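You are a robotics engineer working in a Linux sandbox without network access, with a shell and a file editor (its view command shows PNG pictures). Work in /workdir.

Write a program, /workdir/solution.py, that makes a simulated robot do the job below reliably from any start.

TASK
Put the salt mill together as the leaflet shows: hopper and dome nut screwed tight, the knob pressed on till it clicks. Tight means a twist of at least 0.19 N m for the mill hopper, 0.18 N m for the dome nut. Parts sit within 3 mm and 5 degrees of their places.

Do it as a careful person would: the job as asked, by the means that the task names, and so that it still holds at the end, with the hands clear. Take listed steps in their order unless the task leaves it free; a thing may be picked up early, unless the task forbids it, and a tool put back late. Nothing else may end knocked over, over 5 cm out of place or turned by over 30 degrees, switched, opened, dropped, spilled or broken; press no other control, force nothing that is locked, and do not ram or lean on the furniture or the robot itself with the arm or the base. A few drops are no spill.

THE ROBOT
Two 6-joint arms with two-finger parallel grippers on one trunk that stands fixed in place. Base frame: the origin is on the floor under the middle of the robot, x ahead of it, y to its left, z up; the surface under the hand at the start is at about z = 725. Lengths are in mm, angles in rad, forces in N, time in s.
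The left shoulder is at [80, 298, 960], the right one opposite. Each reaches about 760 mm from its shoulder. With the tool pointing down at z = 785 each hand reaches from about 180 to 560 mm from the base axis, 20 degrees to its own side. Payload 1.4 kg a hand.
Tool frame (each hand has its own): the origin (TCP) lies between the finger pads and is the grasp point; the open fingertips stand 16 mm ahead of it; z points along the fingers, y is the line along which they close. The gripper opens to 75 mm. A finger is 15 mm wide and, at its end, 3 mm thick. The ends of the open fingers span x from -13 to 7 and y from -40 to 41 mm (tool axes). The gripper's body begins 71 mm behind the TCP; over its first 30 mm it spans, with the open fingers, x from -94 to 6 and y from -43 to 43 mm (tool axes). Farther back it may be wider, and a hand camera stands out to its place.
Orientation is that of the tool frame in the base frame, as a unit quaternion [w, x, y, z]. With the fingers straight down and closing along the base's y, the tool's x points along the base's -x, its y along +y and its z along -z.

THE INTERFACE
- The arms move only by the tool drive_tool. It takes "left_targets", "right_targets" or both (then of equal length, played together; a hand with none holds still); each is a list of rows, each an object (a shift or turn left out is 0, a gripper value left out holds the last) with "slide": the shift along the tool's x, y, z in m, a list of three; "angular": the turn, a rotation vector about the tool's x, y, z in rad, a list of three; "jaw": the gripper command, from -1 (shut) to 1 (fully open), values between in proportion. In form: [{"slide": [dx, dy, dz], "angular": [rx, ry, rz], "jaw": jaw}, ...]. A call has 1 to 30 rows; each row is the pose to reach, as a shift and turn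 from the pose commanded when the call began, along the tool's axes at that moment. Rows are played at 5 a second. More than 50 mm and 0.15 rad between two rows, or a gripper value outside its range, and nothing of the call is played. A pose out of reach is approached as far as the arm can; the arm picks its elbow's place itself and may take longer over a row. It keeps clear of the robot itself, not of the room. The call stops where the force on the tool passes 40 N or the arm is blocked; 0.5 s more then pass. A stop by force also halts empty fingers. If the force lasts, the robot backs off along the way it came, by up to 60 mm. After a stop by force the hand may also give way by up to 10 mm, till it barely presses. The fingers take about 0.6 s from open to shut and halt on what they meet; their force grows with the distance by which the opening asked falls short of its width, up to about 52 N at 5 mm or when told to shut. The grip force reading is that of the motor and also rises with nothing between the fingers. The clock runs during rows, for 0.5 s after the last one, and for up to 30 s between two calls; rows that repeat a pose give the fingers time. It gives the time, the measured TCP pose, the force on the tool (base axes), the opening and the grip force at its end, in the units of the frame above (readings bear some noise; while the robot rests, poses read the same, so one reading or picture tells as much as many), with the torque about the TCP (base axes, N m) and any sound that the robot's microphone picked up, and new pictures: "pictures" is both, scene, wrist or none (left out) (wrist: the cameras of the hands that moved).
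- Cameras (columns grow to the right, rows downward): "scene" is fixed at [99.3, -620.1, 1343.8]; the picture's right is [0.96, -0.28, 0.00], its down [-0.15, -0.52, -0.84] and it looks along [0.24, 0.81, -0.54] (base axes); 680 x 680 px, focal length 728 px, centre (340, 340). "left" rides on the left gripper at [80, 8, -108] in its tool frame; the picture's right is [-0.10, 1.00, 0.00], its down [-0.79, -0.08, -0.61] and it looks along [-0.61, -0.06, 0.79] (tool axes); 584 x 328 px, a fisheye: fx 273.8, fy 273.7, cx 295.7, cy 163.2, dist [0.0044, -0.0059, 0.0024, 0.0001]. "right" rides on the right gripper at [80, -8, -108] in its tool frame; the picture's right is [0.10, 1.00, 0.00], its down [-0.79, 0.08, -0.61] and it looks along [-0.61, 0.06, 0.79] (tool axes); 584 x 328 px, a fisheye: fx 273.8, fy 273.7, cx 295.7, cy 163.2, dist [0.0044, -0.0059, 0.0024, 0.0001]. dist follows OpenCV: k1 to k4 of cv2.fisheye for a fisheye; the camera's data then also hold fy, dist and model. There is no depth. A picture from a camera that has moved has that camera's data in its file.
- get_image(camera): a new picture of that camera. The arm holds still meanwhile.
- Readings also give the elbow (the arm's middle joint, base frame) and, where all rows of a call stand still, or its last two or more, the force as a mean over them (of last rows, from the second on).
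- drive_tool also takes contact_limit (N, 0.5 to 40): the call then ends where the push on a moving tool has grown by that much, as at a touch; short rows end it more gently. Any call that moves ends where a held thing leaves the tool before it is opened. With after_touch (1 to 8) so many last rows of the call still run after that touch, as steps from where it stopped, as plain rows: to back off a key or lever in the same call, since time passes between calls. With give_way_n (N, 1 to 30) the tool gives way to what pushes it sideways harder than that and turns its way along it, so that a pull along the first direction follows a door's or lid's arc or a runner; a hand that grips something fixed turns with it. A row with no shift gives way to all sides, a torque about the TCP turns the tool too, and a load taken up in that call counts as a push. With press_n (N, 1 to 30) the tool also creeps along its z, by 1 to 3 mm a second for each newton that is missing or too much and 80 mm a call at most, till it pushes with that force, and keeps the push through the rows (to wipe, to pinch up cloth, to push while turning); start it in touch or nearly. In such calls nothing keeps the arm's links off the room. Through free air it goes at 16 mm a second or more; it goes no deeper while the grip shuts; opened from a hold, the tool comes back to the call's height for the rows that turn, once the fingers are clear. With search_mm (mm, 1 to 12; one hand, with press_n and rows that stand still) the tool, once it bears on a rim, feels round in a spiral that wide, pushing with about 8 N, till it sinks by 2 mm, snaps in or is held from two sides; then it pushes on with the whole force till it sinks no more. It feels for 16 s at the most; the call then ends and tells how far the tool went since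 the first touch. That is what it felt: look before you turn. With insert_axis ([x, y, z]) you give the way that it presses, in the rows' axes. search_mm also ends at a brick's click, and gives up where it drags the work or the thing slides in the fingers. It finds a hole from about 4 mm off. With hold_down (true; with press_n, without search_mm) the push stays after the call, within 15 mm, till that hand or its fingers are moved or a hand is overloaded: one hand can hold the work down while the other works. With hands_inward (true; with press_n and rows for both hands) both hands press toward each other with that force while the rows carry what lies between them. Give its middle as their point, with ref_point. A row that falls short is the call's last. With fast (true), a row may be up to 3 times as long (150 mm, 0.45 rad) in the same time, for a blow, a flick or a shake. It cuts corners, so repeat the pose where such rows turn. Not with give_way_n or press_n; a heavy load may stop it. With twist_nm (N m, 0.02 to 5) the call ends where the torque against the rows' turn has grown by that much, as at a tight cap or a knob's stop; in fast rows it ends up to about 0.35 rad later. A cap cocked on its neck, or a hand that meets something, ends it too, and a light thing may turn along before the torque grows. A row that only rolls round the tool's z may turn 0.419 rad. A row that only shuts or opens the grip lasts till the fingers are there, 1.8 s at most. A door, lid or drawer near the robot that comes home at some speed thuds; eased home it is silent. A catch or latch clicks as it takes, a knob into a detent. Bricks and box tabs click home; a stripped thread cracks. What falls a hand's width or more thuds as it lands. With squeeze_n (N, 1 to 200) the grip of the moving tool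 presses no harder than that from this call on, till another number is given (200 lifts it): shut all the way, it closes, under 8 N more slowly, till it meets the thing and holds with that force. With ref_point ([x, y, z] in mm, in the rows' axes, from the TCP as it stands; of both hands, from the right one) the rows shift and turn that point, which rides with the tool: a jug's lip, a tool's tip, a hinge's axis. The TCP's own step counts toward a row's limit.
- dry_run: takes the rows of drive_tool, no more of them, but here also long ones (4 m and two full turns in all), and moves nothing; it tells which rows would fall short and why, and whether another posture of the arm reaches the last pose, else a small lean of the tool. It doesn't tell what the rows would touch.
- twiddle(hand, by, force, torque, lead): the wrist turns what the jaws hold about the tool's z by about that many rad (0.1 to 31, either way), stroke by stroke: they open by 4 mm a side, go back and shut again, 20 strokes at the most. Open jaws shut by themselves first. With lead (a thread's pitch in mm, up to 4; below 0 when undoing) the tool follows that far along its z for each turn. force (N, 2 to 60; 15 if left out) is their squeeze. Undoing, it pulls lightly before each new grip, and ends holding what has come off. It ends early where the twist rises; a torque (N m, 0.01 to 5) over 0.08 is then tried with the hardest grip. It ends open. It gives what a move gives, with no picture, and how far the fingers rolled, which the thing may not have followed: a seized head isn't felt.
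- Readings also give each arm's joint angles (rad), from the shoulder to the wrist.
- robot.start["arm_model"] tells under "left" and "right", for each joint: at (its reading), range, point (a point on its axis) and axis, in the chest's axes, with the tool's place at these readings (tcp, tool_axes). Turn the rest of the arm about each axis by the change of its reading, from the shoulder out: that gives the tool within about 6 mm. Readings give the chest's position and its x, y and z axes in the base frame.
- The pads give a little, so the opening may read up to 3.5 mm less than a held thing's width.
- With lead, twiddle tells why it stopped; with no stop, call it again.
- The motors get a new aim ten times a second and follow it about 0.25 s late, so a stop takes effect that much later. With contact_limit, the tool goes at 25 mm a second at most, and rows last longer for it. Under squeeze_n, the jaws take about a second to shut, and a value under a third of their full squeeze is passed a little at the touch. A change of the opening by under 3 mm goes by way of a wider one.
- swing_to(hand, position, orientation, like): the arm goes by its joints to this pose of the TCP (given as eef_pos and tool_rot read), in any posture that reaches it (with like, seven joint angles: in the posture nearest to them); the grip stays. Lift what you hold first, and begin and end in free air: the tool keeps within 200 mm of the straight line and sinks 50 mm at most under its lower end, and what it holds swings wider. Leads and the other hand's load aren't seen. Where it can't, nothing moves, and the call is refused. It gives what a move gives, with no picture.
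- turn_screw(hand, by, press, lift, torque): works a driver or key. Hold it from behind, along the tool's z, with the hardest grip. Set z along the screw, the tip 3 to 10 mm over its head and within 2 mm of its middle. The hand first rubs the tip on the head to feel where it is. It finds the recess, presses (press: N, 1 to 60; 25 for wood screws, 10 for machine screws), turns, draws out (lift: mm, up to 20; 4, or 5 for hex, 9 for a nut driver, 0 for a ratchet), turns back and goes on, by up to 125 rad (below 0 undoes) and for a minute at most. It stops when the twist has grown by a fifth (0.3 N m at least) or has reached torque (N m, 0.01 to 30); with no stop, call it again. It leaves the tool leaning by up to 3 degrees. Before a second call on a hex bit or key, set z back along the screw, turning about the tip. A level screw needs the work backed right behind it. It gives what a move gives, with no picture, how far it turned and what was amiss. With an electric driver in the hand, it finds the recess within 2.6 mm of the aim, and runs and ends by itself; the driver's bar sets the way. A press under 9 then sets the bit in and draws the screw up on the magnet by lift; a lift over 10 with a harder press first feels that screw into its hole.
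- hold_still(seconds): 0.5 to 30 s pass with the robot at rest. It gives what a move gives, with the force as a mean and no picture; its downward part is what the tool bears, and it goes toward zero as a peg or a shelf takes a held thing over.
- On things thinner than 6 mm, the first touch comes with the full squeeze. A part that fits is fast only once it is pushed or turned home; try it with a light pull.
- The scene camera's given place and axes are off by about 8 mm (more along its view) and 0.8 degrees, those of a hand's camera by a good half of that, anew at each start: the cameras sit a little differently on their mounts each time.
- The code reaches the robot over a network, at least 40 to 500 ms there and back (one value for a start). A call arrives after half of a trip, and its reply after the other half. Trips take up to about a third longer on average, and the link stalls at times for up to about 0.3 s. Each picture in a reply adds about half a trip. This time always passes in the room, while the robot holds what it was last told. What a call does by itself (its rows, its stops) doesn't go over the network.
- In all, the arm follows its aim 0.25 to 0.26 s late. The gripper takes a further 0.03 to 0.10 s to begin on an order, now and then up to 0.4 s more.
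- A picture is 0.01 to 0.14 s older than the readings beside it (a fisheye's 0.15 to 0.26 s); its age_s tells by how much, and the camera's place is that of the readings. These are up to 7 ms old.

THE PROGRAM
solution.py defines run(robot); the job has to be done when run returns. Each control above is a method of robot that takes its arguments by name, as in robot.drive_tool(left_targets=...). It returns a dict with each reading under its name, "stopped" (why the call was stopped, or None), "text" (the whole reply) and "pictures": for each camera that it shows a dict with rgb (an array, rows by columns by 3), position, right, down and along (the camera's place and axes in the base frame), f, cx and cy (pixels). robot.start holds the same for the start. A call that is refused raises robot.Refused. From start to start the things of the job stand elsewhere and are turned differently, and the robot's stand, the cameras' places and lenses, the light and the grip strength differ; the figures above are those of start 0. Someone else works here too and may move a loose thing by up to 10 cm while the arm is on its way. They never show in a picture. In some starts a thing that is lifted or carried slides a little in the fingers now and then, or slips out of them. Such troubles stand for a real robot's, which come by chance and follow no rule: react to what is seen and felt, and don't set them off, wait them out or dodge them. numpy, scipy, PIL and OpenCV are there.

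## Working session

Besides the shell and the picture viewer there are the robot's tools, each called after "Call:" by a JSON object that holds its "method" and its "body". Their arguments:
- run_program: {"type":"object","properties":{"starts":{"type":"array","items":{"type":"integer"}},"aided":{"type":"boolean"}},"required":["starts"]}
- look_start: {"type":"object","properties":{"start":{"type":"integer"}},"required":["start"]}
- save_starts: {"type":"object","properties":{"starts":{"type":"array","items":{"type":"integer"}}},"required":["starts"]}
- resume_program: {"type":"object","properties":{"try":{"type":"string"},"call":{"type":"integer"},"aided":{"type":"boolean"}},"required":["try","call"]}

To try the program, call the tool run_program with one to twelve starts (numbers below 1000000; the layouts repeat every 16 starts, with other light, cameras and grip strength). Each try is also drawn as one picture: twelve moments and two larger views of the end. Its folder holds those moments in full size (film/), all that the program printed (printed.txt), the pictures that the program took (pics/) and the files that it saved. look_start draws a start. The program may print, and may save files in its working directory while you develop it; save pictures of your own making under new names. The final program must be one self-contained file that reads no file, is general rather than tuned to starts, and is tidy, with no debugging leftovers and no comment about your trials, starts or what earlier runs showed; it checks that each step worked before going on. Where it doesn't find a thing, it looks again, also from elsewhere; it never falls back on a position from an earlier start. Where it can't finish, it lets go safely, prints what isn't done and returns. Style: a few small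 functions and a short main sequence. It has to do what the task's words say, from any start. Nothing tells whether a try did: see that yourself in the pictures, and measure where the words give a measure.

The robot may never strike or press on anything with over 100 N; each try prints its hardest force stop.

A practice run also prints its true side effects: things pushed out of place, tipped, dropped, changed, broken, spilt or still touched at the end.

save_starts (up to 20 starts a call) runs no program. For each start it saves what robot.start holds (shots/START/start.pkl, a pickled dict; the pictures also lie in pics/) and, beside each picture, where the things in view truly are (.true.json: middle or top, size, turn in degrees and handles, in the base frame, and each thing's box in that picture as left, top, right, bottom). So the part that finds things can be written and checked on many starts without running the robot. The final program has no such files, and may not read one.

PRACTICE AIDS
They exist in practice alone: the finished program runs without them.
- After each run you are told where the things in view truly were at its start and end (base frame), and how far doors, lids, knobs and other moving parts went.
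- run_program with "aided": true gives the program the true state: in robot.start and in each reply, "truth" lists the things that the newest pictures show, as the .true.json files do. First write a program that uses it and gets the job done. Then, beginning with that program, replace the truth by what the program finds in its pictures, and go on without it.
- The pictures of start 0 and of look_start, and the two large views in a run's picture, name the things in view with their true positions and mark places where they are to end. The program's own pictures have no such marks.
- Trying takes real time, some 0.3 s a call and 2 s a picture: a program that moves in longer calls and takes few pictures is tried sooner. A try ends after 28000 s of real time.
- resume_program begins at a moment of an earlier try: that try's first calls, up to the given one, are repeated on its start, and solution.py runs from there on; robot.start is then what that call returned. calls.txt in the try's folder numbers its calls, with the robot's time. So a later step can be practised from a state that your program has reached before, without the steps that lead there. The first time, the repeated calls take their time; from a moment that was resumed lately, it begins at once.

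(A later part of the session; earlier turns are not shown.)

```bash
cd /workdir && for r in 010_start1 010_start2 010_start3 011_start3; do echo == $r; cat runs/$r/trace.txt | tr -s ' ' | sed 's/true//g; s/\.0\b//g' | awk -F'[[ ]' '$2>51 && $2<112' | cut -c1-190; done
```

```text
== 010_start1
== 010_start2
== 010_start3
== 011_start3
[52 146s] EXTRA left_mean force [2.21, 0.46, 0.49]
[52 146s] EXTRA right_mean force [-0.12, 0.45, -3.27]
[53 152s] EXTRA left_mean force [0.6, 0.97, 2.85]
[53 152s] EXTRA right_mean force [0.44, 0, -2.82]
[54 152s] measure drawer 1 q0.60 d [-0.7 0.4 -0. ] r [-0. -0. -0.1] at [384.6 122.4 725.1] -1 sup [34] ([377, 130] y-90 t0 z725)
[57 158s] EXTRA left_mean force [-2.35, 2.17, 2.13]
[57 158s] EXTRA right_mean force [0.55, 0.33, -2.27]
[58 158s] grip drawer 1 q0.53 d [2.2 0.7 0.3] r [ 0. -0.3 0.3] at [386.3 122.3 724.3] -1 sup [11] ([378, 130] y-90 t0 z725)
[60 165s] EXTRA left_mean force [0.31, 0.23, 2.37]
[60 165s] EXTRA right_mean force [0.4, 0.17, -2.26]
[61 165s] grip drawer 1 q0.64 d [0.4 0. 0.7] r [-0.1 -1. 0.1] at [376.5 -1. 776.9] -1 sup [13] ([371, 7] y-90 t1 z777)
[61 165s] measure base 1 q0.38 d [-1.4 -0.7 -0.5] r [-0. -0. -0.6] at [492.5 -6.1 725.7] -2 sup [13] ([500, 5] y-90 t0 z725)
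[67 176s] rear ['drawer'] [-60, -0.3, 5]
[68 182s] rear ['drawer'] [-57.7, 0.4, 0.3]
[70 186s] EXTRA left_mean force [0.62, 0.31, -3.9]
[70 186s] EXTRA right_mean force [1.05, 0.03, -1.05]
[71 186s] grip drawer 1 q0.64 d [-0. 0. -0.] r [ 0. -0. 0.] at [377.3 -1.2 776.2] -2 sup [13] ([372, 7] y-91 t2 z775)
[71 186s] measure base 1 q0.38 d [ 0.2 0.2 -0.1] r [-0. -0. 0.7] at [492.7 -5.9 725.6] -1 sup [13] ([500, 5] y-90 t0 z725)
[77 196s] rear ['drawer'] [-53.6, 3.5, 11.4]
[78 201s] rear ['drawer'] [-26.6, -0.1, 15.3]
[79 203s] rear ['drawer'] [-9.7, 0.6, 12.3]
[81 206s] EXTRA left_mean force [-0.35, -0.03, 0.11]
[81 206s] EXTRA right_mean force [1.06, -0.2, -0.73]
[83 210s] EXTRA left_mean force [0.18, -0.24, -2.92]
[83 210s] EXTRA right_mean force [0.92, -0.1, -0.53]
[83 210s] CHECKPOINT ('insert_drawer',) call 83 real 110 cpu 5
[84 213s] EXTRA left_mean force [0.22, -0.25, 2.36]
[84 213s] EXTRA right_mean force [0.6, -0.27, -0.9]
[85 213s] measure base 1 q0.46 d [ 4.2 -0.9 -0.7] r [-0. -0. -1.7] at [496.9 -6.8 724.9] -3 sup [19] ([500, 5] y-90 t0 z725)
[85 213s] drawer drawer 1 q0.45 d [-7.9 0.1 -0.1] r [-0. -0. 0.5] at [440.4 -4.2 734.9] -2 sup [19] ([437, 5] y-90 t4 z733)
[86 216s] EXTRA left_mean force [0.48, -0.21, 2.29]
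[86 216s] EXTRA right_mean force [0.98, -0.43, -0.91]
[89 224s] pushed ['drawer'] [7.7, 0.5, -3]
[91 228s] EXTRA left_mean force [0.1, 0.98, -3.29]
[91 228s] EXTRA right_mean force [0.73, 0.04, -0.5]
[92 228s] measure base 1 q0.43 d [-1.3 0.2 0.1] r [ 0. -0. 0.5] at [495.6 -6.6 725. ] -2 sup [34] ([500, 5] y-90 t0 z725)
[92 228s] drawer drawer 1 q0.62 d [-1. 0.2 0.2] r [-0. 0. 0.1] at [488.6 -6.2 735.2] -2 sup [34] ([482, 6] y-90 t0 z737)
[93 230s] EXTRA left_mean force [-0.36, 0.98, -2.78]
[93 230s] EXTRA right_mean force [0.85, -0.34, -0.45]
[93 230s] CHECKPOINT ('shut_drawer',) call 93 real 141 cpu 7
[94 236s] EXTRA left_mean force [-9.78, 5.47, -1.1]
[94 236s] EXTRA right_mean force [0.84, -0.28, -0.32]
[95 236s] measure base 1 q0.48 d [-2.7 1. -0.3] r [-0. -0. 0.7] at [492.9 -5.6 724.7] -2 sup [120] ([500, 5] y-90 t0 z725)
[98 242s] EXTRA left_mean force [-4.57, 2.1, 2.09]
[98 242s] EXTRA right_mean force [0.92, -0.36, -0.19]
[99 242s] grip base 1 q0.54 d [1.8 0.2 0. ] r [-0.5 -1.1 -0. ] at [494.6 -6.2 725. ] -2 sup [88] ([500, 5] y-90 t0 z725)
[103 249s] lifted ['base'] [0.8, -0.6, 3]
[104 252s] slid ['base'] [17.4, -4.2, 3.4] 0.041
[107 257s] EXTRA left_mean force [-2.51, 1.53, 0.13]
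[107 257s] EXTRA right_mean force [0.8, -0.19, -0.09]
[109 259s] measure base 2 q0.44 d [-0.3 0.5 -0.2] r [-0. -0. 1.3] at [466.5 13.2 724.8] 2 sup [141] ([473, 23] y-87 t0 z725)
[110 262s] EXTRA left_mean force [0.27, -0.39, -2.65]
[110 262s] EXTRA right_mean force [0.94, -0.19, -0.17]
[110 262s] CHECKPOINT ('draw_near',) call 110 real 206 cpu 10
[111 268s] EXTRA left_mean force [-6.53, 1.25, 1.29]
[111 268s] EXTRA right_mean force [1.03, -0.6, -0.38]cat: runs/010_start1/trace.txt: No such file or directory
cat: runs/010_start2/trace.txt: No such file or directory
cat: runs/010_start3/trace.txt: No such file or directory
```

```bash
cd /workdir && for r in 017_start3 018_start3; do echo == $r; cat runs/$r/trace.txt | tr -s ' ' | sed 's/true//g; s/\.0\b//g' | awk -F'[[ ]' '$2>430 && $2<682' | grep -v 'measure\|EXTRA\|grip\|watcher' | cut -c1-170 | head -70; done
```

```text
== 017_start3
[437 970s] over ['lid'] 171 [0, 0, 0] [0.4, -0.3, 2.6] ([474, 23] y-81 t1 z897)
[438 972s] dipped ['lid', 'spindle'] [-0.3, 0.2, -5.5] ([474, 24] y-81 t0 z889) ([474, 23] y-103 t0 z787)
[456 996s] over ['lid'] 149 [0, 0, 0] [0.3, -0.2, 3.1] ([473, 24] y-83 t1 z875)
[457 998s] dipped ['lid', 'spindle'] [1, -0.6, -3] ([474, 23] y-83 t1 z869) ([474, 23] y-103 t0 z787)
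[470 1016s] over ['lid'] 127 [0, 0, 0] [0.9, -0.7, 3] ([475, 23] y-82 t2 z853)
[471 1017s] dipped ['lid', 'spindle'] [-0.3, 0.3, -4.7] ([473, 24] y-82 t1 z846) ([474, 23] y-103 t0 z787)
[472 1019s] lowered ['lid'] -0.102 [-0.186, 0.143] ([473, 24] y-82 t1 z846)
[477 1023s] height ['lid'] 121 ([474, 23] y-82 t0 z846)
[478 1027s] CHECKPOINT lid call 478 real 306 cpu 23
[512 1088s] over ['collar'] 183 [0, 0, 0] [-0, 0, 2.3] ([474, 22] y-7 t1 z911)
[513 1089s] dipped ['collar', 'spindle'] [-1.3, -1.4, -16.2] ([473, 21] y-7 t2 z893) ([473, 22] y-103 t1 z787)
[535 1118s] over ['collar'] 171 [0, 0, 0] [0.4, 0.1, 3.3] ([476, 25] y-7 t1 z899)
[536 1119s] dipped ['collar', 'spindle'] [0.6, 0.2, -1] ([477, 25] y-7 t1 z896) ([474, 23] y-101 t1 z787)
[537 1120s] dipped ['collar', 'spindle'] [1, 0.5, -1] ([477, 25] y-7 t1 z896) ([474, 24] y-101 t1 z787)
[539 1123s] over ['collar'] 171 [0.5, -0.8, 0] [0.9, -0.5, 3] ([477, 24] y-7 t1 z898)
[540 1125s] dipped ['collar', 'spindle'] [2.3, 0.4, -0.9] ([478, 25] y-7 t1 z896) ([475, 24] y-101 t2 z787)
[541 1126s] dipped ['collar', 'spindle'] [2.4, 0.5, -1] ([478, 25] y-7 t1 z896) ([475, 24] y-101 t2 z787)
[546 1132s] over ['collar'] 171 [-0.5, 0.8, 0] [-0.1, 1.2, 2.9] ([476, 25] y-8 t1 z898)
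[547 1134s] dipped ['collar', 'spindle'] [-0.3, 1.1, -0.9] ([476, 25] y-8 t1 z896) ([474, 23] y-101 t1 z787)
[548 1135s] dipped ['collar', 'spindle'] [-0.1, 1.2, -1] ([476, 25] y-8 t1 z896) ([474, 24] y-101 t1 z787)
[558 1148s] over ['collar'] 171 [-0.5, -0.9, 0] [-0, -0.9, 2.1] ([476, 24] y-7 t3 z896)
[559 1150s] dipped ['collar', 'spindle'] [1, -0.3, -0.1] ([477, 25] y-7 t3 z895) ([475, 24] y-101 t1 z787)
[560 1151s] dipped ['collar', 'spindle'] [1.6, 0.2, -0.2] ([478, 25] y-7 t3 z895) ([475, 24] y-101 t2 z787)
[562 1154s] over ['collar'] 171 [0.5, 0.9, 0] [0.7, 0.8, 3] ([477, 26] y-7 t3 z898)
[563 1155s] dipped ['collar', 'spindle'] [0.663, 0.583, 0.045] ([477, 26] y-7 t3 z895) ([474, 24] y-102 t1 z787)
[564 1156s] dipped ['collar', 'spindle'] [0.8, 0.6, -0.1] ([477, 26] y-7 t3 z895) ([474, 24] y-102 t1 z787)
[571 1165s] over ['collar'] 171 [-1, -0, 0] [-0.7, 0.6, 4.3] ([476, 26] y-7 t3 z898)
[572 1167s] dipped ['collar', 'spindle'] [-1.7, -0.5, -8.1] ([475, 25] y-6 t2 z887) ([474, 24] y-101 t1 z787)
[573 1169s] lowered ['collar'] 2.3 [0.362, 0.108] ([475, 25] y-7 t2 z875)
[574 1170s] lowered ['collar'] 2 [0.8, 0.5] ([476, 25] y-7 t2 z875)
[579 1175s] height ['collar'] 149.9 ([473, 23] y-7 t0 z875)
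[580 1178s] CHECKPOINT collar call 580 real 665 cpu 35
[619 1268s] over ['crank'] 183 [0, 0, 0] [0.7, -0.4, 3.5] ([487, -5] y-64 t2 z910)
[620 1269s] dipped ['crank', 'spindle'] [0.9, -0.5, 0.7] ([487, -5] y-64 t2 z907) ([474, 23] y-101 t0 z787)
[621 1270s] dipped ['crank', 'spindle'] [1, -0.6, 0.8] ([487, -5] y-64 t2 z907) ([474, 23] y-101 t0 z787)
[624 1274s] over ['crank'] 183 [0.5, -0.8, 0] [1, -1.2, 2.3] ([488, -5] y-63 t2 z909)
[625 1276s] dipped ['crank', 'spindle'] [0.3, -0.7, -7.8] ([487, -5] y-63 t3 z897) ([473, 24] y-101 t1 z787)
[626 1277s] CHECKPOINT crank on tip call 626 real 862 cpu 46
[626 1277s] END real 862 cpu 46
== 018_start3
[580 1178s] restored /workdir/runs/017_start3/ck_580.key 0.6999999999999886
[609 1248s] arm left [-39.3 27. -0.4] [array([-39.3, 27. , -0.4]), array([12.8, 50.5, -0.1])]
[618 1263s] over ['crank'] 183 [0, 0, 0] [0.5, -0.1, 3.6] ([509, 26] y5 t1 z909)
[619 1264s] dipped ['crank', 'spindle'] [-0.1, 0.6, -6.7] ([508, 27] y5 t1 z897) ([474, 23] y-103 t0 z787)
[638 1290s] sweep ['crank', 'spindle'] [-1.6, 1.3, -4.9] 3.8 ([506, 27] y5 t1 z888) ([473, 23] y-105 t1 z787)
[639 1292s] lowered ['crank'] 0.9 [1.8, -1] ([508, 26] y5 t1 z884)
[640 1294s] lowered ['crank'] 0.637 [1.6, -0.8] ([508, 26] y5 t1 z884)
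[645 1298s] height ['crank', 'spindle'] 158.8 ([508, 26] y6 t1 z882) ([473, 23] y-105 t0 z787)
[646 1302s] CHECKPOINT crank call 646 real 219 cpu 19
[657 1333s] arm left [-40.9 20.6 -0.5] [array([-40.9, 20.6, -0.5]), array([97.1, 49.7, 0.2])]
[667 1347s] over ['dome nut'] 183 [0, 0, 0] [0.6, -0.5, 2.9] ([473, 22] y-63 t2 z909)
[668 1348s] dipped ['dome nut', 'spindle'] [3.4, -3.1, 1] ([476, 20] y-63 t2 z908) ([474, 22] y-105 t1 z787)
[669 1349s] dipped ['dome nut', 'spindle'] [3.7, -3.4, 0.9] ([476, 20] y-63 t2 z908) ([474, 22] y-105 t1 z787)
[671 1352s] over ['dome nut'] 183 [0.5, -0.8, 0] [0.6, -1.1, 2.1] ([474, 22] y-63 t1 z909)
[672 1353s] dipped ['dome nut', 'spindle'] [0.3, -0.4, -5.3] ([474, 23] y-63 t0 z902) ([473, 23] y-105 t0 z787)
[673 1355s] lowered ['dome nut'] 4.4 [0.341, -0.146] ([474, 23] y-63 t0 z902)
[674 1357s] lowered ['dome nut'] 4.6 [0.266, -0.435] ([474, 23] y-63 t0 z902)
[679 1361s] height ['dome nut', 'spindle'] 178 ([473, 23] y-63 t0 z902) ([473, 23] y-105 t0 z787)
[680 1366s] CHECKPOINT nut call 680 real 350 cpu 26
```

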